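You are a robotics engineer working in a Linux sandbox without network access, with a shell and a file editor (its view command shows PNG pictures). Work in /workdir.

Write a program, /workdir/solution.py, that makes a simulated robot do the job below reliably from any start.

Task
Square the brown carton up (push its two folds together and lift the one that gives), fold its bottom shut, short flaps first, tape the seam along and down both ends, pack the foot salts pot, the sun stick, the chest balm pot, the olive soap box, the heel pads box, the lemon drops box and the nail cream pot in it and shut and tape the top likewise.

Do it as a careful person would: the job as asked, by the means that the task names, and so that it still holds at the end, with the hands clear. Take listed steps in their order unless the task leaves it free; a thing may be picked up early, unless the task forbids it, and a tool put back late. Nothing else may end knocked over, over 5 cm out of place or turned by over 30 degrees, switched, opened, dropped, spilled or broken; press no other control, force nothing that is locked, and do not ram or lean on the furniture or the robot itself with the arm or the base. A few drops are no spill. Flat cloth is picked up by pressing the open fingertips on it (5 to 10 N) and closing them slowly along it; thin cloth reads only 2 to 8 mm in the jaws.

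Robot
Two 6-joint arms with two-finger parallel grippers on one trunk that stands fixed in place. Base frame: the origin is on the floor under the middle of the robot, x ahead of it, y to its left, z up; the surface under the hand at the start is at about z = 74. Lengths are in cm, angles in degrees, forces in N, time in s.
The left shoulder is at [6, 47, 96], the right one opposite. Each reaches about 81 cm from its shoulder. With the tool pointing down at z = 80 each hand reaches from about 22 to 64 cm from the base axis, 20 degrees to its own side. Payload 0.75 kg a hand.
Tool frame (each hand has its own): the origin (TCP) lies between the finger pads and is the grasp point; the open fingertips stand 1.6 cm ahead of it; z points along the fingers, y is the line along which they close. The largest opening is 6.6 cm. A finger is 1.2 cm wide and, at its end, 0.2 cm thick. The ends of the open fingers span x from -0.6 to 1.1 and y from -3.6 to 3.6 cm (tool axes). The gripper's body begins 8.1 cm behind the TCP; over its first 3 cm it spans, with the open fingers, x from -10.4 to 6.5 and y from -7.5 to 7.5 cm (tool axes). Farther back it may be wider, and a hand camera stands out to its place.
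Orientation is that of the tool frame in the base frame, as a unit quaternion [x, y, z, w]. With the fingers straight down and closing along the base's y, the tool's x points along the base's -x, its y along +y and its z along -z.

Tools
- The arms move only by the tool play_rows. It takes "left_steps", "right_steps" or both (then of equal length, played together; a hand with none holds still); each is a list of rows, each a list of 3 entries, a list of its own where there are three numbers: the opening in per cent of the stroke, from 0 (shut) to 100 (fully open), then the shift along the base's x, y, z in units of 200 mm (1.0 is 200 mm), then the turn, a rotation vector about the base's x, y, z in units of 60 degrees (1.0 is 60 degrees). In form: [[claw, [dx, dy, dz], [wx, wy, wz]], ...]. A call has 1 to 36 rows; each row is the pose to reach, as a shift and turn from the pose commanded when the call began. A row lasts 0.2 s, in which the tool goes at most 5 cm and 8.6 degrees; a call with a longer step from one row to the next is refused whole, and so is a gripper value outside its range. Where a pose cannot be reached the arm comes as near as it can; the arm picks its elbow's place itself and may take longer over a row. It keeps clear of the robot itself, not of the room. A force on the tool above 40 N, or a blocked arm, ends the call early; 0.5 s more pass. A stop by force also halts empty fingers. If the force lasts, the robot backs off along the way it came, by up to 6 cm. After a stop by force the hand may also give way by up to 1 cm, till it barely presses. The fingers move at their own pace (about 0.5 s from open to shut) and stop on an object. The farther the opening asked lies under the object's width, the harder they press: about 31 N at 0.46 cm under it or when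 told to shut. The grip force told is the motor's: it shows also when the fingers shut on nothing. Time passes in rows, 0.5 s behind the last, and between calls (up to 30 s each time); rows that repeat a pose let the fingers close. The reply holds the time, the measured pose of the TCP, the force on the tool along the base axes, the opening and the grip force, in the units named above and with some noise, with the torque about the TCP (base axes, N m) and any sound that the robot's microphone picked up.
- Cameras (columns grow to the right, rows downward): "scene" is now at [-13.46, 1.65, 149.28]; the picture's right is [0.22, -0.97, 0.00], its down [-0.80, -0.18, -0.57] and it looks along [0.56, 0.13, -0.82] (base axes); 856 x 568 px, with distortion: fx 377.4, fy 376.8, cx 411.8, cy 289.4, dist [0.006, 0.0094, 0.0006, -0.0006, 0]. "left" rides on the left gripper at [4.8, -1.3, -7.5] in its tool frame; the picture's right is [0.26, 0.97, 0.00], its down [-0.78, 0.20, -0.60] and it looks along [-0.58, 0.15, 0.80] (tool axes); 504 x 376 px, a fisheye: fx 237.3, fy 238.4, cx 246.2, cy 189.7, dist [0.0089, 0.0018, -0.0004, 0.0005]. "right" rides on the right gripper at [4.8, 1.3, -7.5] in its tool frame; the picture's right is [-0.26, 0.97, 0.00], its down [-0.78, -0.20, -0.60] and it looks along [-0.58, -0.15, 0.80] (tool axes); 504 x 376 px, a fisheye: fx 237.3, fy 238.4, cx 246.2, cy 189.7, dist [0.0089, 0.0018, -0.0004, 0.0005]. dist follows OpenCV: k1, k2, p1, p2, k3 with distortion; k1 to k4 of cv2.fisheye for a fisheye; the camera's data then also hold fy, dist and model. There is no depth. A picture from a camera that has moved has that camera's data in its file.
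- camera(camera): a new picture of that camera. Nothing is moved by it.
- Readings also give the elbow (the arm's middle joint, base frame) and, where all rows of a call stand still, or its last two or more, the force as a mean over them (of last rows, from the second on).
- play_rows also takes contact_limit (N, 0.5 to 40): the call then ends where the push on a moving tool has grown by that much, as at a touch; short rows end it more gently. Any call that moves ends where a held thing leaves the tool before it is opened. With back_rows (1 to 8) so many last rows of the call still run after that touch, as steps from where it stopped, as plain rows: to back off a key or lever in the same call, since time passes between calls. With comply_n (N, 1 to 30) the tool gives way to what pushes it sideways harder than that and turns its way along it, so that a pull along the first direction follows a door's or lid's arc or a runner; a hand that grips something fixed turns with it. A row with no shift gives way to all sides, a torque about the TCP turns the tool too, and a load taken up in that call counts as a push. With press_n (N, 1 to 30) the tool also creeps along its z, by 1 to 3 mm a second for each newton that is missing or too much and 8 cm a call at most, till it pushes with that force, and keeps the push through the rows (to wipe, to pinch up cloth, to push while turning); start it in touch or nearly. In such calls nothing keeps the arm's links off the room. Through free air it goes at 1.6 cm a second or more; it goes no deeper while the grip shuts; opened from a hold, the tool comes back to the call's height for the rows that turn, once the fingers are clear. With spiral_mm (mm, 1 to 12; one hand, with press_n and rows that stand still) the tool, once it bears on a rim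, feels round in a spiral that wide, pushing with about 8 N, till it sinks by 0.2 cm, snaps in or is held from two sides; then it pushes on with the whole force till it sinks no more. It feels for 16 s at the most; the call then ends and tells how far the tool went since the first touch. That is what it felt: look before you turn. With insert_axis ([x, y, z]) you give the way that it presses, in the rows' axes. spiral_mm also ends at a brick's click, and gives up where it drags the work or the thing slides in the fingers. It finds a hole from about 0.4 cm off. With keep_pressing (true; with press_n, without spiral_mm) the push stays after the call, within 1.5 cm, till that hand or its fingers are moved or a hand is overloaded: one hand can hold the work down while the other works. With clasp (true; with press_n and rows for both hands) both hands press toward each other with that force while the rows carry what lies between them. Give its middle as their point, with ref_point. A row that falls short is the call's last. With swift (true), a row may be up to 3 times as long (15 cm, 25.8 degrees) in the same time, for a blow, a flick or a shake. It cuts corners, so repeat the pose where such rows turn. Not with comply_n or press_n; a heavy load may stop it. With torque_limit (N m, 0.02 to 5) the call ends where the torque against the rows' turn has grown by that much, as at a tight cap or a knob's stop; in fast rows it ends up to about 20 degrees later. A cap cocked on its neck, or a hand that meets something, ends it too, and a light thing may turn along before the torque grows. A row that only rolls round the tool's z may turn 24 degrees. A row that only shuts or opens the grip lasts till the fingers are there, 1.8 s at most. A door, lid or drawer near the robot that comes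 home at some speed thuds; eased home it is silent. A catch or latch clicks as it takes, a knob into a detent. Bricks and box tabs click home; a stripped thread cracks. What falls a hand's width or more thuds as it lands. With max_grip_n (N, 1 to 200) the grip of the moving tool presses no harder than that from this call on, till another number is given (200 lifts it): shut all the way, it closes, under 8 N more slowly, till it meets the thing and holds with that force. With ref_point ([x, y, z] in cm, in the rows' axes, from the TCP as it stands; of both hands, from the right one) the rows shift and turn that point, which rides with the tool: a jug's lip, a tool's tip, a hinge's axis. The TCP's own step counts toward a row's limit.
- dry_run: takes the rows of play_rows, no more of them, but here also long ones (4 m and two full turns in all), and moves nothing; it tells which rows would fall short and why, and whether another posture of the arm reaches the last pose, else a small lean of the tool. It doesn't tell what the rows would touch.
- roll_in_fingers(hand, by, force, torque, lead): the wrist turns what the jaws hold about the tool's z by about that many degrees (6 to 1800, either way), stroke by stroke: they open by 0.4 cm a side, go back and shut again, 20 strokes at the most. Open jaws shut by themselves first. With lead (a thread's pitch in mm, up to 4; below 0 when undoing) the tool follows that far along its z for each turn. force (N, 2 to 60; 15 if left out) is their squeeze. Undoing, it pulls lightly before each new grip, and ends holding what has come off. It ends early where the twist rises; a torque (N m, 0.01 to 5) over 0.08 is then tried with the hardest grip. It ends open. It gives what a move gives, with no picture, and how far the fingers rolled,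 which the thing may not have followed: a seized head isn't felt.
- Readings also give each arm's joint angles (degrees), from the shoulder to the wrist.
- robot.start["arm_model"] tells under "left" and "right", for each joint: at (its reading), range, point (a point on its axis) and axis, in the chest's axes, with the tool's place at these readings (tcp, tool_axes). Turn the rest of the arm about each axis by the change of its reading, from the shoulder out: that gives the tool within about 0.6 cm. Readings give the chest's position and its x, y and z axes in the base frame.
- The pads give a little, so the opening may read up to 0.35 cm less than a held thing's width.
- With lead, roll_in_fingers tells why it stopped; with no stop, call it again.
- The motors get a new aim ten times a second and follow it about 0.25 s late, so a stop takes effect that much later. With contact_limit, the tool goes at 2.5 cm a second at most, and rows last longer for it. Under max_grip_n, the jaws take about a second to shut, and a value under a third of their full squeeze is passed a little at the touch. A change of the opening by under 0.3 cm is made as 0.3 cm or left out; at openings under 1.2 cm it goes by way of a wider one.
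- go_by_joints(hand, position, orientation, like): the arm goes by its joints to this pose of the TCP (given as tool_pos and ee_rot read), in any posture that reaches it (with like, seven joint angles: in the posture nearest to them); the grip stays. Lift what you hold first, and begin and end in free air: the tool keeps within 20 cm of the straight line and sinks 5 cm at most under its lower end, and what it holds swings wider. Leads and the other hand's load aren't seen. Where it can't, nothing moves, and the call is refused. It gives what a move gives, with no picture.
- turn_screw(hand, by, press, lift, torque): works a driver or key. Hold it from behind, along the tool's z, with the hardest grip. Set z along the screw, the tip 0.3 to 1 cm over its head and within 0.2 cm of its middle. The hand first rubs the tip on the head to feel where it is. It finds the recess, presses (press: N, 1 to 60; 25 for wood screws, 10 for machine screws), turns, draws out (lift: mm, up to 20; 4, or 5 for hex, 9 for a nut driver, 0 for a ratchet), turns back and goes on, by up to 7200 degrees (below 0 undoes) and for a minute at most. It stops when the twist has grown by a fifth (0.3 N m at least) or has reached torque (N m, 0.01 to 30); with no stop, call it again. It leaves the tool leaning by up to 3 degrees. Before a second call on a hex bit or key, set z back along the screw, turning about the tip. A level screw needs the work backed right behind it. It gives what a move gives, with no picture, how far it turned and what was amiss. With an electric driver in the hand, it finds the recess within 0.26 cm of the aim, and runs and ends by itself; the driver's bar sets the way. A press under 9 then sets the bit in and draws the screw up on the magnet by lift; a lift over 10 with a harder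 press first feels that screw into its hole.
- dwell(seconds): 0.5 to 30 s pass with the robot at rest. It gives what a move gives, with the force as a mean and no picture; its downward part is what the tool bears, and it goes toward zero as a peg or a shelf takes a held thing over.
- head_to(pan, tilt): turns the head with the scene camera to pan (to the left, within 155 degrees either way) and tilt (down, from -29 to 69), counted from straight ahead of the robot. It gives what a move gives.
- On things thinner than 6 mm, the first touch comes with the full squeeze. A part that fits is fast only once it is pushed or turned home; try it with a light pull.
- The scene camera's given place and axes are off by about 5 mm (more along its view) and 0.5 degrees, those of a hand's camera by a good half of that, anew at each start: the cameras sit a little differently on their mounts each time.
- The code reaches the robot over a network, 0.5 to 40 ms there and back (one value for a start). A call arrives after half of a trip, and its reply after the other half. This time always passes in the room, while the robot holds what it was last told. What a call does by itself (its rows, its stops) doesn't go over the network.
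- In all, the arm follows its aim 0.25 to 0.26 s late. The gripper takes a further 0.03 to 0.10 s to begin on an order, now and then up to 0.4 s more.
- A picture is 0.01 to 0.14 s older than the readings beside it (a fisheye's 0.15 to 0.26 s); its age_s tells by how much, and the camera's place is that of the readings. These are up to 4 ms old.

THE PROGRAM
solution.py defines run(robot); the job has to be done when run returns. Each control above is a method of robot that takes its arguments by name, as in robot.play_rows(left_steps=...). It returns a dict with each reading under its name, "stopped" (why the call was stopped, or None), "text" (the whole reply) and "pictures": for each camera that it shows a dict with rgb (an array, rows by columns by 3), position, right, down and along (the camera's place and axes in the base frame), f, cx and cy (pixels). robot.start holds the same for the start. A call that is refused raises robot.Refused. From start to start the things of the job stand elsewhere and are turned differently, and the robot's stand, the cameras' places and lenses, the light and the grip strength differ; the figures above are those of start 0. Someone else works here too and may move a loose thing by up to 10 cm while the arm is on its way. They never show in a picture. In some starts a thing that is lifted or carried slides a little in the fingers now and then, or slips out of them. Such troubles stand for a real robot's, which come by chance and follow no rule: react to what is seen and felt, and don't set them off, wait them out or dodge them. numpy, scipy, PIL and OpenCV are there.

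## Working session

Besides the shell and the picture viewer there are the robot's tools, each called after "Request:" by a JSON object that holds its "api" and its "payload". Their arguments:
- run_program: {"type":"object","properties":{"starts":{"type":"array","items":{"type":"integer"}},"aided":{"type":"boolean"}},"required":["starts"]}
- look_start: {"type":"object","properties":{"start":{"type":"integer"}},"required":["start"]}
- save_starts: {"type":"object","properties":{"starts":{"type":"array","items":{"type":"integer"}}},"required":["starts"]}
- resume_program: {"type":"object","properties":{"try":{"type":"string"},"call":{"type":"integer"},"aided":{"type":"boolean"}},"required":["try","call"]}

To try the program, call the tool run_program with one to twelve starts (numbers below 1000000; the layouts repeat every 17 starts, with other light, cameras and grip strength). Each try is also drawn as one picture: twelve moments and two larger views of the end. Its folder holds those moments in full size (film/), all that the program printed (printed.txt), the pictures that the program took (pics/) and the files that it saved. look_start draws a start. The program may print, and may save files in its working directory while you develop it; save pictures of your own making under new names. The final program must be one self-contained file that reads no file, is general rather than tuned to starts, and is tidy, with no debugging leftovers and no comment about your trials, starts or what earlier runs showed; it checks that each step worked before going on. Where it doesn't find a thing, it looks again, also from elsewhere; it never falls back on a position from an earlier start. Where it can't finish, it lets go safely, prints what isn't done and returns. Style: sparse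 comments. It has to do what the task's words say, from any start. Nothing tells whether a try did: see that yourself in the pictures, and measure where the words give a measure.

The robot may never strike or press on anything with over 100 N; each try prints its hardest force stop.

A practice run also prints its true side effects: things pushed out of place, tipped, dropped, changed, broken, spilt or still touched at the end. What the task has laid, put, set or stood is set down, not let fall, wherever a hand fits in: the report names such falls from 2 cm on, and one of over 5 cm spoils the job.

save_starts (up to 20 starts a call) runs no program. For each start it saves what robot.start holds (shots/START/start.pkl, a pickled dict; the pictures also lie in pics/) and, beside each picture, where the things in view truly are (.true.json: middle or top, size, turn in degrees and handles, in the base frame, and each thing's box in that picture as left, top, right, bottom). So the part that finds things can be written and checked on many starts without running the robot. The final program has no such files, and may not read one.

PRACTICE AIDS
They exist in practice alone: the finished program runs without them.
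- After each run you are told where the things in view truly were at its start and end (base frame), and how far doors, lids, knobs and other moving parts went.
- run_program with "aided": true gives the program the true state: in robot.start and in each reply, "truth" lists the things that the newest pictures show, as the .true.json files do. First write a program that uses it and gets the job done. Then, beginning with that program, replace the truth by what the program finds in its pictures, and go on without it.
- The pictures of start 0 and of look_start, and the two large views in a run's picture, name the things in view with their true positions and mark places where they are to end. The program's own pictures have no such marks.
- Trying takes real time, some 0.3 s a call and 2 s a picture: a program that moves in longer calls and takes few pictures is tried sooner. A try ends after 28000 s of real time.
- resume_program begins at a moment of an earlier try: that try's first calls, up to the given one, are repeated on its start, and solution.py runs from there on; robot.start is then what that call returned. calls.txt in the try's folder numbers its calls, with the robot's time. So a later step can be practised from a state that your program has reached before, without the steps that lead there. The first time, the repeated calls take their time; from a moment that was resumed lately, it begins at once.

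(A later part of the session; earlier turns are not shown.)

```bash
cd /workdir && cat src/g_bench.py src/m_job.py src/f_jgun.py
```

```text
# ---------------------------------------------------------------- the bench and what stands on it

PARKED = {side: Pose(vec(31, 41 * k, 108), DOWN, STROKE) for side, k in SIDE.items()}


class Bench:
    """Knows where things are, and looks for them."""

    def __init__(self, robot):
        self.body = Body(robot)
        self.left, self.right = self.body.left, self.body.right
        self.items = goods()
        self.board = self.flat = self.gun = self.gun_home = self.carton = None
        self.gun_hold, self.steepest, self.strips = gun_hold(DROOP), 68, []

    def park(self, *arms):
        for arm in arms:
            try:
                self.body.travel(arm, PARKED[arm.side])
            except Failed:
                for each in (self.body.other(arm), arm):
                    self.body.travel(each, PARKED[each.side])

    def get_ready(self):
        body = self.body
        body.things = {'bench': between_corners((0, -70, 0), (110, 70, 86)), 'sheet': between_corners((64, -70, 0), (110, 70, 104))}
        body.take(body.robot.head_to(pan=0, tilt=50))
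        self.park(self.left, self.right)
        scene = body.look()
        board, flat = find_bench(scene)
        body.furniture = furniture(find_booth(scene))
        shots = []
        for arm in (self.left, self.right):
            for q in SURVEY:
                body.travel(arm, arm.pose_at(vec(*q)))
                shots.append((arm, body.look(arm), arm.joints))
            self.park(arm)
        self.board, self.flat = fit_errors(body, scene, shots, board, flat)
        for arm, view, joints in shots:
            view.p, view.R = arm.eye(view, joints)
        for side in SIDE:
            body.wood[side] = wood_tone([view for arm, view, _ in shots if arm.side == side], self.board)
        scene.p, scene.R = scene.nudged(body.head)
        scene.wood = body.wood['scene'] = wood_tone([scene], self.board)
        board = Block(vec(*self.board[:2], TABLE), rz(self.board[2]), vec(17, 47, BOARD - TABLE))
        body.furniture = [board, *furniture(find_booth(scene))]
        body.things = {'sheet': find_sheet(scene)}
        self.note_flat(self.flat)
        self.seek_gun()
        self.gun_home = self.gun

    def note_flat(self, flat):
        self.flat = flat
        self.body.things['carton'] = Block(vec(*flat[:2], BOARD), rz(flat[2]), vec(12.8, 18.6, 1.4))

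    def note_gun(self, gun):
        self.gun = gun
        for name in GUN_PARTS:
            self.body.things.pop(name, None)
        if gun:
            self.body.things.update(gun_blocks(gun))  #D gunseen(self)

    def floor(self, points):
        """The height of what bears a thing under each point."""
        sheet = self.body.things['sheet']
        on_board = (np.abs((points[..., :2] - self.board[:2]) @ rz(self.board[2])[:2, :2]) < (17, 47)).all(-1)
        depth, across, _ = np.moveaxis((points - sheet.centre) @ sheet.axes, -1, 0)
        slope = np.where(np.abs(across) < sheet.half[1], points[..., 2] - (depth + sheet.half[0]) / sheet.axes[2, 0], 0)
        inside = self.carton.encloses(points) if self.carton else False
        return np.maximum(np.where(inside, CARTON_FLOOR, np.where(on_board, BOARD, TABLE)), slope)

    def look(self, arm=None):
        view = self.body.look(arm)
        view.hide(*(block for name, block in self.body.things.items() if name in GUN_PARTS))
        return view

    def peek(self, arm, point, views=(), distance=15, side=(0, 0, 0)):
        """A hand's view of a point, from that side, or from another than these views, with nothing in between."""
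        blocks, options = self.body.obstacles(), []
        screens = [block for block in self.body.things.values() if gap(vec((*point, 2)), [block]) > 0]
        for heading, tilt, far in itertools.product(range(-150, 151, 30), (10, 30, 50, 70), (0, 8)):
            R = rz(heading) @ ry(-tilt) @ DOWN
            pose = Pose(point - (distance + far) * R[:, 2], R, STROKE)
            sight = unit(point - pose.p - R @ (4.8, 0, -7.5))
            alike = sum(max(0, unit(point - view.p) @ sight - .6) for view in views) + sight @ side
            screened = gap(np.linspace((*point, 1), (*point - 24 * sight, 1), 13), screens) < 0
            cost = 400 * alike + 200 * screened + 5 * far + tilt / 3
            options += [(cost + np.abs(q - arm.q).max() / 3, q) for q in arm.postures(pose, 8)]
        for _, q in sorted(options, key=lambda option: option[0]):
            if gap(arm.balls(q), blocks) > 3:
                self.body.travel(arm, arm.pose_at(q)._replace(grip=STROKE))
                return self.look(arm)
        raise Failed(f'the {arm.side} hand gets no view of {point.round()}')

    def arm_for(self, point):
        return self.left if point[1] > 0 else self.right

    def note(self, item):
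        self.body.things[item.name] = item.block()

    def places_of(self, item, view):
        """Where a view may show an item, the likeliest first."""
        found = [(item.fit([view], self.floor, place), item.centre, item.axes) for place in item.likely_places(view, self.floor)]
        taken, places = [other.centre for other in self.items if other.known and other is not item], []
        for score, centre, axes in sorted(found, key=lambda entry: -entry[0]):
            if score > .5 and centre[2] < 88 and all(math.dist(centre, place) > 3 for place in taken):
                taken.append(centre)
                places.append((centre, axes))
        return places

    def take_stock(self):
        """Notes where the head's camera shows the goods that are not yet known, or no longer where they were."""
        self.park(self.left, self.right)
        scene = self.look()
        for item in self.items:
            if item.known and not (self.carton and self.carton.encloses(item.centre)) and not item.shows_near(scene):
                item.lose(item.centre)
        for item in sorted(self.items, key=lambda item: item.mark not in GAUDY):
            for item.centre, item.axes in () if item.known else self.places_of(item, scene)[:1]:
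                item.views = [scene]
                self.note(item)

    def outlooks(self, lost_at):
        """Views of where a thing was lost, then of the whole bench: the head's, then the hands'."""
        if lost_at is not None:
            self.park(self.body.other(self.arm_for(lost_at)))
            with contextlib.suppress(Failed):
                yield self.peek(self.arm_for(lost_at), lost_at, distance=20)
        self.park(self.left, self.right)
        yield self.look()
        for arm in (self.left, self.right):
            for x, y in ((58, 14), (55, 34), (36, 36), (30, 10)):
                with contextlib.suppress(Failed):
                    yield self.peek(arm, vec(x, self.board[1] + y * arm.sign, 77), distance=22)
            self.park(arm)

    def seek_gun(self):
        """Unless the gun plainly lies flat and has not been moved yet, a hand takes a closer look at it."""
        for view in self.outlooks(None):
            views = [view]
            while True:
                gun, trust = find_gun(views, self.floor)
                if trust > 1 and (len(views) > 1 or (gun.R[2, 2] == 1 and not self.gun_home)):
                    self.note_gun(gun)
                    return
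                if trust < .6 or len(views) > 2:
                    break
                views.append(self.peek(self.right, on_gun(gun, GUN_MIDDLE), views, 24))
        raise Failed('the tape gun is not to be found')

    def inspect(self, item, view):
        """Takes a close look where a view has shown an item; says whether it is there."""
        place, views = item.centre, [view]
        arm = self.arm_for(place)
        self.note(item)
        self.park(self.body.other(arm))
        for _ in range(2):
            views.append(self.peek(arm, place, views))
            score = item.fit(views, self.floor, place)
            if item.tilt < 1 and score > 1:
                break
        self.note(item)
        in_sight = np.mean([item.in_sight(view) for view in views])
        item.known = score > .7 * in_sight and any(item.shows_in(view) for view in views[1:])
        item.views = views if item.known else []
        return item.known

    def find(self, item):
        likeliest = self.body.things.get(item.name)
        if item.views and self.inspect(item, item.views[0]):
            return
        for view in self.outlooks(item.lost_at):
            for item.centre, item.axes in self.places_of(item, view):
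                if self.inspect(item, view):
                    return
        self.body.things.pop(item.name, None)
        if likeliest:
            self.body.things[item.name] = likeliest
        raise Failed(f'the {item.name} is not to be found')


# ---------------------------------------------------------------- the job

class Job(Packer):
    def stages(self):
        return [('finding the bench', self.get_ready), ('clearing the goods out of the way', self.clear_bench),
                ('squaring the carton up', self.square_up), ('standing it up', self.stand_up),
                ('folding and taping its bottom', self.seal), ('putting the tape gun by', lambda: self.do(self.stow_gun)),
                ('turning the carton over', self.turn_over), ('packing the goods', self.pack_all),
                ('folding and taping the top', self.seal), ('putting the tape gun back', self.stow_gun),
                ('drawing the hands back', lambda: self.park(self.left, self.right))]

    def withdraw(self):
        """After a mishap the hands let go and draw back."""
        if self.right.load and not possible(self.put_gun_back) and self.right.load:
            self.put_gun_back()
        if self.carton and self.carton.shut:
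            self.lift_off()
        for arm in (self.left, self.right):
            with contextlib.suppress(Failed):
                self.let_go(arm)
                self.park(arm)

    def do(self, stage):
        """Does a stage, and after a mishap goes on with it from what is then seen. Returns the trouble that is left."""
        for tries_left in (3, 2, 1, 0):
            try:
                stage()
                return None
            except Failed as trouble:
                with contextlib.suppress(Failed):
                    self.withdraw()
                    if self.carton and tries_left:
                        self.see_carton()
                if not tries_left or self.right.load:
                    return trouble
                print(f'Once more: {trouble}.')


def run(robot):
    job = Job(robot)
    stages = job.stages()
    for i, (_, stage) in enumerate(stages):
        trouble = job.do(stage)
        if trouble:
            print(f'Stopped, because {trouble}. Not done: {"; ".join(name for name, _ in stages[i:])}.')
            return
    print('The carton is packed, shut and taped.')


# ---------------------------------------------------------------- finding the tape gun

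def ring(x, y, z, radius, count, kind):
    a = (np.arange(count)[:, None] + (0, .5, 1)) * 360 / count
    return Edges(np.stack([x + radius * cos(a), y + radius * sin(a), z + 0 * a], -1), np.full(count, kind))


GUN_EDGES = joined(ring(3.75, .95, 80.3, 5.4, 14, STEP), ring(3.75, .95, 80.3, 3.67, 12, EITHER), edges([
    ((-15.3, -3, 79.3), (-2.7, -3, 79.3), STEP, 6), ((-15.3, -.7, 79.3), (-2.7, -.7, 79.3), STEP, 6),
    ((-15.3, -3, 79.3), (-15.3, -.7, 79.3), STEP, 1), ((-2.7, -3, 79.3), (-2.7, -.7, 79.3), STEP, 1)]))
GUN_PARTS = {'gun handle': ((-15.6, -3.5, 75.5), (-2, -.3, 79.6)), 'gun roll': ((-1.8, -4.6, 75), (9.3, 6.5, 80.5)),
             'gun head': ((8, -6.6, 75), (15.8, 2, 80.6)), 'gun plate': ((-6.3, -4.6, 75), (8, 1.5, 75.4))}
GRIP, GUN_MIDDLE, HUB = vec(-9, -1.85, 77.8), vec(0, 0, 77.8), vec(3.75, .95, 77.8)
GUN_HANDLE = Item('handle', (12.6, 2.3, 3), 'red', (1, 'red'))
GUN_ROLL = Item('roll', (10.8, 5), 'orange', (0, 'orange', 'red', 'grey'), (.99, 'orange'), (1, 'orange', 'red'))

# The ways in which the gun can come to rest: its handle's height, its pitch and its roll.
GUN_RESTS = (77.8, 0, 0), (84, 15, 0), (77.2, -4, 180), (78.5, -21, -90), (90, 50, -90), (81.5, -7, 90), (78, -12, -55), (80, 0, 55)


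def on_gun(gun, point):
    """Where a point of the gun is. The gun's pose is that of the middle of its handle."""
    return gun.p + gun.R @ (point - GRIP)


def astray(gun, home):
    """How far the gun is out of that place, in parts of what is allowed."""
    shift = math.dist(on_gun(gun, GUN_MIDDLE), on_gun(home, GUN_MIDDLE))
    return max(shift / 5, np.linalg.norm(turn_of(gun.R @ home.R.T)) / 30)


def gun_blocks(gun):
    blocks = {name: between_corners(*corners) for name, corners in GUN_PARTS.items()}
    return {name: Block(on_gun(gun, block.centre), gun.R, block.half) for name, block in blocks.items()}


def resting_gun(views, expected, height, *tilts):
    """The pose near this way of resting that suits the colours best: its worth, the pose and the trust in it (1 is enough)."""
    rng = np.random.default_rng(0)
    spots = np.array([(x, y, height) for x in np.arange(18, 90, 1.5) for y in np.arange(-70, 40, 1.5)])
    red = sum(sample(cv2.blur(view.shares['red'] * view.clear, (5, 5)), view.project(spots)) for view in views)
    crowd = np.array([(*spot, yaw, *tilts) for spot in spots[np.argsort(-red)[:50]] for yaw in range(0, 360, 12)])
    for i in range(14):
        guns = Pose(crowd[:, :3], Rotation.from_euler('ZYX', crowd[:, 3:], True).as_matrix())
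        handle = np.clip([GUN_HANDLE.likeness(view, guns.p, guns.R, i > 1) for view in views], 0, None)
        roll = np.clip([GUN_ROLL.likeness(view, on_gun(guns, HUB), guns.R, i > 1) / 2 for view in views], 0, None)
        worth = (handle + roll).sum(0) - (((crowd[:, 4:] - tilts) / 50) ** 2).sum(1)
        worth += .15 * (guns.R * expected.R).sum((1, 2)) if expected else .3 * np.abs(guns.R[:, 2, 2])
        best, *others = np.argsort(-worth)[:16]
        crowd = scattered(crowd[[best, *others]], vec(1, 1, .4, 6, 3, 6) * .82 ** i, rng)
    #D worth[best] > 1.5 and print('  ', handle[:, best], roll[:, best], fm(crowd[0]))
    gun = Pose(guns.p[best], guns.R[best])
    *_, second, first = sorted([0, *(handle + roll)[:, best]])
    if expected and astray(gun, expected) < 1.5:
        return worth[best], gun, first / .8
    return worth[best], gun, max(first / 1.3, second / .7) * (roll[:, best].max() > .25)


def hub_up(floor, x, y, yaw, pitch=0, roll=0, up=0):
    """The pose of a gun with its hub there and its nose on that floor."""
    R = rz(yaw) @ ry(pitch) @ rx(roll)
    return Pose(vec(x, y, floor + up + R[2] @ (HUB - NOSE)) + R @ (GRIP - HUB), R)


def outlined_gun(views, gun, floor, pitches, spread):
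    """The pose near a rough one whose outline suits the views best, and its score."""
    def model(x):
        lying = hub_up(floor, *x)
        return [sketch(view, GUN_EDGES._replace(points=lying.p + (GUN_EDGES.points - GRIP) @ lying.R.T)) for view in views]

    hub, yaw, guesses = on_gun(gun, HUB), atan(gun.R[1, 0], gun.R[0, 0]), []
    for pitch, by in itertools.product(pitches, (0, -2, 2)):
        sight, height = hub - views[0].p, on_gun(hub_up(floor, 0, 0, 0, pitch), HUB)[2]
        guesses.append((*(hub + sight * (height - hub[2]) / sight[2])[:2], yaw + by, pitch, 0, 0)[:len(spread)])
    x, score = best_search(model, guesses, spread)  #D print('  outline', fm(x), score.sum())
    return hub_up(floor, *x), score.sum()


def find_gun(views, floor, expected=None):
    """The gun's pose, however it lies, and the trust in it. Hub up, flat or leaning, its outline tells the pose exactly."""
    _, gun, trust = max((resting_gun(views, expected, *rest) for rest in GUN_RESTS), key=lambda fit: fit[0])
    if trust < 1 or gun.R[2, 2] < .8:
        return gun, trust
    height = min(BOARD, floor(on_gun(gun, HUB)))
    flat, score = outlined_gun(views, gun, height, (0,), (1.5, 1.5, 2))
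    leaning, better = outlined_gun(views, gun, height, (8, 16, 24), (1.2, 1.2, 2, 4, 7, .4))
    return leaning if better > 1.2 * score and leaning.R[2, 2] < cos(8) else flat, trust
```

```bash
cd /workdir && cat src/c_arm.py src/b_space.py
```

```text
# ---------------------------------------------------------------- arms

LOW = vec(-175, -104, 14, -175, -105, -175)
HIGH = vec(175, 70, 178, 175, 126, 175)
FRICTION = vec(.13, .66, .38, .15, .18, .2)
STIFFNESS = np.radians(vec(80, 220, 220, 55, 125, 9))
STROKE = 6.59
SPEED, SPIN = 3.5, 7.5
STRAIGHT_WRIST = 9
PICTURE_AGE = .3


def forward(side, q):
    """Tool position, tool axes and the six joints' axes and places."""
    k = -SIDE[side]
    R0 = rz(k * q[0])
    R1 = R0 @ ry(q[1])
    R2 = R1 @ ry(q[2])
    R3 = R2 @ rz(k * q[3])
    R5 = R3 @ ry(q[4]) @ rz(k * q[5])
    shoulder = vec(6, -47 * k, 96)
    elbow = shoulder + R1 @ (5.955, 0, 30)
    wrist = elbow + 30 * R2[:, 2]
    axes = np.array([k * Z, R0[:, 1], R0[:, 1], k * R2[:, 2], R3[:, 1], k * R5[:, 2]])
    return wrist + 20 * R5[:, 2], R5, axes, np.array([shoulder, shoulder, elbow, wrist, wrist, wrist])


def inverse(side, p, R):
    """The joint angles that reach a pose, with the wrist bent either way."""
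    w = p - 20 * R[:, 2] - vec(6, 47 * SIDE[side], 96)
    upper, fore = 30.585, 30.0
    c = (w @ w - upper ** 2 - fore ** 2) / (2 * upper * fore)
    if c > 1:
        return []
    bend = math.degrees(math.acos(max(-1, c)))
    q0 = atan(w[1], w[0])
    q1 = atan(math.hypot(w[0], w[1]), w[2]) - atan(fore * sin(bend), upper + fore * cos(bend)) - 11.22
    q2 = bend + 11.22
    M = (rz(q0) @ ry(q1 + q2)).T @ R
    q3, q4, q5 = atan(M[1, 2], M[0, 2]), atan(math.hypot(M[0, 2], M[1, 2]), M[2, 2]), atan(M[2, 1], -M[2, 0])
    k = -SIDE[side]
    return [vec(k * q0, q1, q2, k * q3 + flip, sign * q4, k * q5 + flip) for sign, flip in ((1, 0), (-1, 180))]


def room(q):
    return min((q - LOW).min(), (HIGH - q).min())


def between(a, b, t):
    push = None
    if a.push is not None or b.push is not None:
        f0, f1 = (np.zeros(3) if e.push is None else e.push[0] for e in (a, b))
        push = f0 + (f1 - f0) * t, (b.push or a.push)[1]
    return Pose(a.p + (b.p - a.p) * t, turn(turn_of(b.R @ a.R.T) * t) @ a.R, b.grip, push)


def pushing(pose):
    return 0 if pose.push is None else np.linalg.norm(pose.push[0])


def steps_between(a, b, speed=SPEED, spin=SPIN):
    return max(1, math.ceil(max(np.linalg.norm(b.p - a.p) / speed, np.linalg.norm(turn_of(b.R @ a.R.T)) / spin) - 1e-6))


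def filled(way):
    return [between(a, b, t) for a, b in zip(way, way[1:]) for t in np.linspace(0, 1, steps_between(a, b) + 1)[1:]]


class Arm:
    """One arm. Poses are true ones; commands lead them by the sag, friction and push that the soft joints need."""

    def __init__(self, side, reading):
        self.side, self.sign = side, SIDE[side]
        self.offset, self.mount, self.bias = np.zeros((3, 6))
        self.empty()
        self.read(reading)
        self.grip = self.opening
        self.restart()

    def empty(self):
        self.load, self.span, self.holds = None, 0, np.zeros((0, 4))

    def read(self, reading):
        self.joints = np.delete(vec(*reading[self.side + '_joint angles']), 2)
        self.opening = reading[self.side + '_opening']

    def restart(self):
        self.sent = Pose(*forward(self.side, self.joints - self.sag(self.joints))[:2])
        self.q, self.aim, self.slip, self.adrift = self.joints, self.pose, np.zeros(6), True

    def pose_at(self, q):
        return Pose(*forward(self.side, q + self.offset)[:2])

    @property
    def pose(self):
        return self.pose_at(self.joints)

    @property
    def tip(self):
        return self.pose.p + TIP * self.pose.R[:, 2]

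    def postures(self, pose, least=0):
        return [q for q in (wrap(q - self.offset) for q in inverse(self.side, pose.p, pose.R)) if room(q) > least]

    def posture(self, pose, near, least=0):
        return min(self.postures(pose, least), key=lambda q: np.abs(q - near).max(), default=None)

    def follow(self, q, way):
        """The postures along poses that come after q, and how far they stay from the joints' ends and from a flip."""
        postures, least = [q], room(q)
        for pose in filled([self.pose_at(q), *way]):
            following = self.posture(pose, q, -180)
            if following is None or following[4] * q[4] < 0:
                return postures, -99
            least, q = min(least, room(following), 45 - np.abs(following - q).max()), following
            postures.append(q)
        return postures, least

    def balls(self, q, grip=None):
        p, R, _, places = forward(self.side, q + self.offset)
        forearm = np.column_stack([places[2] + np.outer(np.arange(7) / 7, places[3] - places[2]), [5.3] + [3.8] * 6])
        pose = Pose(p, R)
        return np.vstack([hand_balls(pose, max(self.span, self.grip if grip is None else grip)), forearm, carried(self.holds, pose)])

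    def eye(self, view, joints, errors=None):
        """Where the hand's camera truly was for a view."""
        offset, mount = (self.offset, self.mount) if errors is None else (errors[:6], errors[6:])
        (p0, R0), (p, R) = forward(self.side, joints)[:2], forward(self.side, joints + offset)[:2]
        return p + R @ (R0.T @ (view.p - p0) + mount[:3]), R @ turn(mount[3:]) @ R0.T @ view.R

    def give(self, q, force, point):
        """How far the joints yield to a force on a point of the tool."""
        p, R, axes, places = forward(self.side, q + self.offset)
        return np.cross(axes, p + R @ point - places) @ force / 100 / STIFFNESS

    def sag(self, q):
        sag = self.bias + vec(0, .026 * (q[1] - 8), .25, 0, 0, 0)
        return sag if self.load is None else sag + self.give(q, -self.load[0] * Z, self.load[1])

    def command(self, pose):
        q = self.posture(pose, self.q, -3)
        self.slip = np.clip(self.slip + (q - self.q) / .25, -1, 1)
        self.q, self.aim = q, pose
        if pose.grip is not None:
            self.grip = pose.grip
        lead = FRICTION * self.slip - self.sag(q)
        if pose.push is not None:
            lead += self.give(q, *pose.push)
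        return Pose(*forward(self.side, q + lead)[:2], self.grip)

    def learn(self):
        """In free air: takes the error that is left into the bias, and returns it in cm."""
        error = self.joints - self.q
        if np.abs(error).max() < 6:
            self.bias = self.bias + error
            self.slip = np.where(np.abs(error) > .15, -np.sign(error), self.slip)
        return np.linalg.norm(self.pose.p - self.aim.p)


class Body:
    def __init__(self, robot):
        self.robot = robot
        self.arms = {side: Arm(side, robot.start) for side in SIDE}
        self.left, self.right = self.arms['left'], self.arms['right']
        self.head = np.zeros(6)
        self.furniture = furniture(0)
        self.things, self.wood = {}, {}
        self.sounds = []

    def other(self, arm):
        return self.right if arm is self.left else self.left

    def obstacles(self, *but):
        return self.furniture + [block for name, block in self.things.items() if name not in but]

    def take(self, reply):
        for arm in self.arms.values():
            arm.read(reply)
            if reply['stopped']:
                arm.restart()
        self.sounds += str(reply.get('heard') or '').replace(',', ' ').split()
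        return not reply['stopped']

    def go(self, speed=SPEED, spin=SPIN, hold=0, options=None, **ways):
        """Moves straight through poses, given for left, right or both. Ways of equal length keep step."""
        ways = {s: [self.arms[s].aim] + ([w] if isinstance(w, Pose) else list(w)) for s, w in ways.items()}
        counts = {s: [max(steps_between(a, b, speed, spin), math.ceil((pushing(b) - pushing(a)) / 3))
                      for a, b in zip(w, w[1:])] for s, w in ways.items()}
        if len({len(w) for w in ways.values()}) == 1:
            counts = dict.fromkeys(ways, np.max(list(counts.values()), 0))
        poses = {s: [between(a, b, (i + 1) / n) if i + 1 < n else b for a, b, n in zip(w, w[1:], counts[s]) for i in range(n)]
                 for s, w in ways.items()}
        for s, way in poses.items():
            for pose in way:
                if not self.arms[s].postures(pose, -3):
                    raise Failed(f'the {s} arm does not reach {pose.p.round()}')
        last = {s: self.arms[s].sent for s in ways}
        rows = []
        for i in range(max(map(len, poses.values())) + hold):
            now = {s: self.arms[s].command(w[min(i, len(w) - 1)]) for s, w in poses.items()}
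            n = max(steps_between(last[s], now[s], 4.9, 8.4) for s in now)
            rows += [{s: between(last[s], now[s], (j + 1) / n) for s in now} for j in range(n)]
            last = now
        return all(self.play(rows[i:i + 36], options or {}) for i in range(0, len(rows), 36))

    def move(self, arm, way, **how):
        return self.go(**{arm.side: way}, **how)

    def grip(self, arm, opening, options=None):
        """Moves the fingers only, and waits till they are there."""
        arm.grip, arm.aim = opening, arm.aim._replace(grip=opening)
        self.play([{arm.side: arm.sent._replace(grip=opening)}] * 2, options or {})

    def play(self, rows, options):
        steps = {}
        for side in rows[0]:
            sent = self.arms[side].sent
            steps[side + '_steps'] = [[float(np.clip(100 * r[side].grip / STROKE, 0, 100)),
                                       ((r[side].p - sent.p) / 20).tolist(),
                                       (turn_of(r[side].R @ sent.R.T) / 60).tolist()] for r in rows]
        try:
            reply = self.robot.play_rows(**steps, **options)
        except self.robot.Refused as refusal:
            for side in rows[0]:
                self.arms[side].restart()
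            raise Failed(f'a move was refused ({refusal})') from refusal
        if not self.take(reply):
            return False
        short = [int(row) for key in reply if 'out of reach' in key for row in re.findall(r'\d+', str(reply[key]))[:1]]
        for side, row in rows[min(short, default=len(rows)) - 1].items():
            if short:
                self.arms[side].restart()
            self.arms[side].sent = row
        return not short

    def settle(self, *arms, within=.2):
        for _ in range(2):
            off = [arm for arm in arms if arm.learn() > within]
            if not off:
                break
            self.go(**{arm.side: arm.aim for arm in off})

    def hop(self, arm, q):
        """A short move by the joints: it crosses the straight wrist, and makes the commanded pose known again."""
        p, R = forward(arm.side, q)[:2]
        try:
            done = self.take(self.robot.go_by_joints(hand=arm.side, position=p.tolist(), like=np.insert(q, 2, 0).tolist(),
                                                     orientation=Rotation.from_matrix(R).as_quat().tolist()))
        except self.robot.Refused:
            return False
        if done:
            arm.sent, arm.q, arm.aim, arm.bias, arm.adrift = Pose(p, R), q, arm.pose_at(q), np.zeros(6), False
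        return done

    def fit_postures(self, arm, pose, ahead):
        """The postures at a pose that suit the poses ahead, the best first."""
        walls, options = self.furniture[-4:], []
        for q in arm.postures(pose):
            postures, least = arm.follow(q, ahead)
            if least > 0 and min(gap(arm.balls(posture), walls) for posture in postures[::2]) > .5:
                options.append((np.abs(q - arm.q).max() / 40 + 2 * (q[4] * arm.q[4] < 0) - min(least, 15), q))
        return [q for _, q in sorted(options, key=lambda option: option[0])]

    def stops_to(self, arm, goal, grip, wary):
        blocks, other = self.obstacles(), self.other(arm).balls(self.other(arm).q)

        def clearance(q):
            balls = arm.balls(q, grip)
            return min(gap(balls, blocks), gap_between(balls, other) - 1)

        ends = [(q, clearance(q) - .3) for q in (arm.q, goal)]

        def free(q):
            most, pace = (10, 3) if wary and abs(q[4]) < STRAIGHT_WRIST else (3, 15 if wary else 40)
            need = min(most, *(least + np.abs(q - end).max() / pace for end, least in ends))
            return room(q) > min(2, room(arm.q), room(goal)) - .1 and clearance(q) > need

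        def rising(q):
            raised = [arm.posture(shifted(arm.pose_at(q), up * Z), q) for up in (8, 16)]
            return [via for via in raised if via is not None] + [vec(q0, -20, 80, *q[3:]) for q0 in (q[0], 15)]

        return route(free, arm.q, goal, rising(arm.q) + rising(goal)[::-1])

    def travel(self, arm, pose, ahead=()):
        """Goes to a pose round everything that is known."""
        grip = arm.grip if pose.grip is None else pose.grip
        for wary, goal in itertools.product((True, False), self.fit_postures(arm, pose, ahead)):
            if np.abs(goal - arm.q).max() < .5 and grip == arm.grip:
                return
            stops = self.stops_to(arm, goal, grip, wary)
            if stops:
                break
        else:
            raise Failed(f'the {arm.side} arm finds no way to {pose.p.round()}')
        way = [a + (b - a) * t for a, b in zip([arm.q] + stops, stops)
               for t in np.linspace(0, 1, math.ceil(np.abs(b - a).max() / 1.5) + 1)[1:]] or [goal]
        if np.abs(goal - arm.q).max() > 30:
            arm.bias = np.zeros(6)
        if not self.along(arm, way, grip):
            raise Failed(f'the {arm.side} arm was stopped on its way')
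        if arm.adrift:
            self.hop(arm, goal)
        self.move(arm, pose)

    def along(self, arm, way, grip):
        poses, last = [], arm.q
        for q, following in zip(way, way[1:] + [None]):
            if following is not None and abs(q[4]) < STRAIGHT_WRIST:
                continue
            pose = arm.pose_at(q)._replace(grip=grip)
            if q[4] * last[4] < 0 or np.abs(q - last).max() > 14:
                if (poses and not self.move(arm, poses)) or not self.hop(arm, q):
                    return False
                poses, last = [], q
            elif following is None or abs(following[4]) < STRAIGHT_WRIST or np.abs(following - last).max() > 12 or \
                    steps_between(arm.pose_at(last), arm.pose_at(following), 4.4, 8) > 1:
                poses, last = poses + [pose], q
        return not poses or self.move(arm, poses, speed=4.5, spin=8.1)

    def look(self, arm=None):
        camera = arm.side if arm else 'scene'
        time.sleep(PICTURE_AGE)
        view = View(self.robot.camera(camera=camera)['pictures'][camera], self.wood.get(camera))
        view.p, view.R = arm.eye(view, arm.joints) if arm else view.nudged(self.head)
        return view


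# ---------------------------------------------------------------- clearance

TABLE, BOARD, BOOTH = 74.0, 74.9, 63
Block = namedtuple('Block', 'centre axes half')
CUBE = np.array(list(itertools.product((-1, 1), repeat=3)))
PALM = np.array([(x, y, -9.6, 1.5) for x in (-1, 1) for y in np.linspace(-5.8, 5.8, 6)] +
                [(3, 0, -9.6, 1.6), (5.1, 0, -8.4, 1.9), (-5, 0, -13.5, 1.6), (-8.4, 0, -12, 2.5), (-10, 0, -13.3, 2.5),
                 (0, 0, -13, 3.2), (0, 0, -16.5, 3.4), (0, 0, -20, 3.8)])
FINGERS = np.array([(x * (.5 + .13 * d), y * (.1 + .2 * d), TIP - d, .1 + .2 * d)
                    for d in (.1, 1, 2, 3.2, 4.6, 6.4) for y in (1, -1) for x in (1, -1)])


def between_corners(low, high):
    return Block((vec(*low) + high) / 2, np.eye(3), (vec(*high) - low) / 2)


def furniture(middle):
    """Table, platform, the arms' feet and the booth's walls, for a booth round that y."""
    return [between_corners(*corners) for corners in (
        ((-50, -99, 0), (120, 99, TABLE)), ((-50, -99, 0), (18.8, 99, 83.3)),
        ((0, 40, 0), (13, 54, 99)), ((0, -54, 0), (13, -40, 99)),
        ((-50, middle + BOOTH - .5, 0), (120, 150, 200)), ((-50, -150, 0), (120, middle - BOOTH + .5, 200)))]


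def hand_balls(pose, grip, fingers=True):
    """The hand as balls, each a row of its middle and radius."""
    balls = np.vstack([PALM, FINGERS + np.outer(np.sign(FINGERS[:, 1]), (0, grip / 2, 0, 0))]) if fingers else PALM
    return carried(balls, pose)


def carried(balls, pose):
    return np.column_stack([pose.p + balls[:, :3] @ pose.R.T, balls[:, 3]])


def padded(balls):
    """All but the fingers keep some more distance."""
    return balls + np.outer(balls[:, 3] > 1.45, (0, 0, 0, .7))


def gap(balls, blocks):
    if not blocks:
        return np.inf
    centre, axes, half = map(np.array, zip(*blocks))
    d = np.abs((balls[:, :3] - centre[:, None]) @ axes) - half[:, None]
    return (np.sqrt((np.maximum(d, 0) ** 2).sum(2)) + np.minimum(d.max(2), 0) - balls[:, 3]).min()


def gap_between(a, b):
    return (cdist(a[:, :3], b[:, :3]) - a[:, 3:] - b[:, 3]).min()


def route(free, a, b, detour):
    """Joint postures from a to b between which the arm is free, or None. The detour is the last resort."""
    def clear(u, v):
        n = math.ceil(np.abs(v - u).max() / 2.5) + 1
        return all(free(u + (v - u) * i / n) for i in sorted(range(1, n), key=lambda i: -(i & -i)))

    def length(*way):
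        return np.linalg.norm(np.diff([a, *way, b], axis=0) * (2, 2, 2, 1, 1, .5), axis=1).sum()

    if clear(a, b):
        return [b]
    rng = np.random.default_rng(0)
    spread = rng.uniform(6, 35, (500, 1)) * (1, 1, 1, 1.3, 1.3, 1.5)
    vias = a + (b - a) * rng.uniform(-.1, 1.1, (500, 1)).clip(0, 1) + rng.normal(0, spread)
    from_a, to_b = [], []
    for via in sorted(filter(free, [*vias, *detour]), key=length):
        first, second = clear(a, via), clear(via, b)
        if first and second:
            return [via, b]
        from_a += [via] * first
        to_b += [via] * second
        if min(len(from_a), len(to_b)) > 15:
            break
    for u, v in sorted(itertools.product(from_a[:20], to_b[:20]), key=lambda pair: length(*pair)):
        if clear(u, v):
            return [u, v, b]
    way, rest = [a], [*from_a[:3], *filter(free, detour), *to_b[:3], b]
    while rest:
        reached = [i for i, via in enumerate(rest) if clear(way[-1], via)]
        if not reached:
            return None
        way, rest = way + [rest[reached[-1]]], rest[reached[-1] + 1:]
    return way[1:]


# ---------------------------------------------------------------- cameras

UNSEEN = .4


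def upright(axes):
    u, _, v = np.linalg.svd(axes)
    return u @ v


def disc(radius):
    return cv2.getStructuringElement(cv2.MORPH_ELLIPSE, (2 * radius + 1,) * 2)


class View:
    def __init__(self, picture, wood=None):
        self.rgb, self.wood, self.hues = picture['rgb'], wood, {}
        self.p = vec(*picture['position'])
        self.R = upright(np.column_stack([picture[k] for k in ('right', 'down', 'along')]))
        self.focal = vec(picture['f'], picture['fy'])
        self.middle = vec(picture['cx'], picture['cy'])
        self.dist = vec(*picture['dist'])
        self.fisheye = picture['model'] == 'fisheye'
        level = np.log(cv2.GaussianBlur(self.rgb.astype(np.float32), (0, 0), .7) + 12)
        red, green, blue = np.moveaxis(level, -1, 0)
        self.tone = np.dstack([level.mean(2), 2 * (red - green), 1.5 * (green - blue)])
        greenish = self.tone[..., 2] - self.tone[..., 1] > .45
        dark = (self.rgb.max(2) < .36 * np.percentile(self.rgb.max(2), 90)) & ~greenish
        self.clear = 1 - cv2.dilate(cv2.morphologyEx(dark.astype(np.uint8), cv2.MORPH_OPEN, disc(5)), disc(3))

    def slopes(self):
        dx, dy = (cv2.Sobel(self.tone, cv2.CV_32F, *order, scale=1 / 8) * self.clear[..., None] for order in ((1, 0), (0, 1)))
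        return np.dstack([(dx * dx).sum(2), (dx * dy).sum(2), (dy * dy).sum(2)])

    def shares(self):
        return hue_maps(self, self.wood)

    def hue(self, names):
        """How far each pixel has one of these hues; where something else is in front, that is left open."""
        if names not in self.hues:
            others = sum(self.shares[name] for name in GAUDY - set(names))
            share = sum(self.shares[name] for name in names) + UNSEEN * others
            self.hues[names] = np.where(self.clear, share, np.float32(UNSEEN))
        return self.hues[names]

    def hide(self, *blocks):
        for block in blocks:
            corners = block.centre + (CUBE * block.half) @ block.axes.T
            if ((corners - self.p) @ self.R[:, 2] > 1).all():
                cv2.fillConvexPoly(self.clear, cv2.convexHull(self.project(corners).astype(np.int32)), 0)

    def nudged(self, error):
        return self.p + error[:3], turn(error[3:]) @ self.R

    def project(self, points, eye=None):
        p, R = eye or (self.p, self.R)
        x, y, z = np.moveaxis((np.asarray(points, float) - p) @ R, -1, 0)
        k = self.dist
        if self.fisheye:
            r = np.hypot(x, y) + 1e-9
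            t = np.arctan2(r, z)
            s = t * (1 + t ** 2 * (k[0] + t ** 2 * (k[1] + t ** 2 * (k[2] + t ** 2 * k[3])))) / r
            u, v = x * s, y * s
        else:
            x, y = x / np.maximum(z, 1e-3), y / np.maximum(z, 1e-3)
            r2 = np.minimum(x * x + y * y, 4)
            s = 1 + r2 * (k[0] + r2 * (k[1] + r2 * k[4]))
            u = x * s + 2 * k[2] * x * y + k[3] * (r2 + 2 * x * x)
            v = y * s + k[2] * (r2 + 2 * y * y) + 2 * k[3] * x * y
        return np.stack([u, v], -1) * self.focal + self.middle

    def rays(self, pixels):
        K = np.array([[self.focal[0], 0, self.middle[0]], [0, self.focal[1], self.middle[1]], [0, 0, 1]])
        undo = cv2.fisheye.undistortPoints if self.fisheye else cv2.undistortPoints
        flat = undo(np.asarray(pixels, float).reshape(-1, 1, 2), K, self.dist)[:, 0]
        return np.column_stack([flat, np.ones(len(flat))]) @ self.R.T
```

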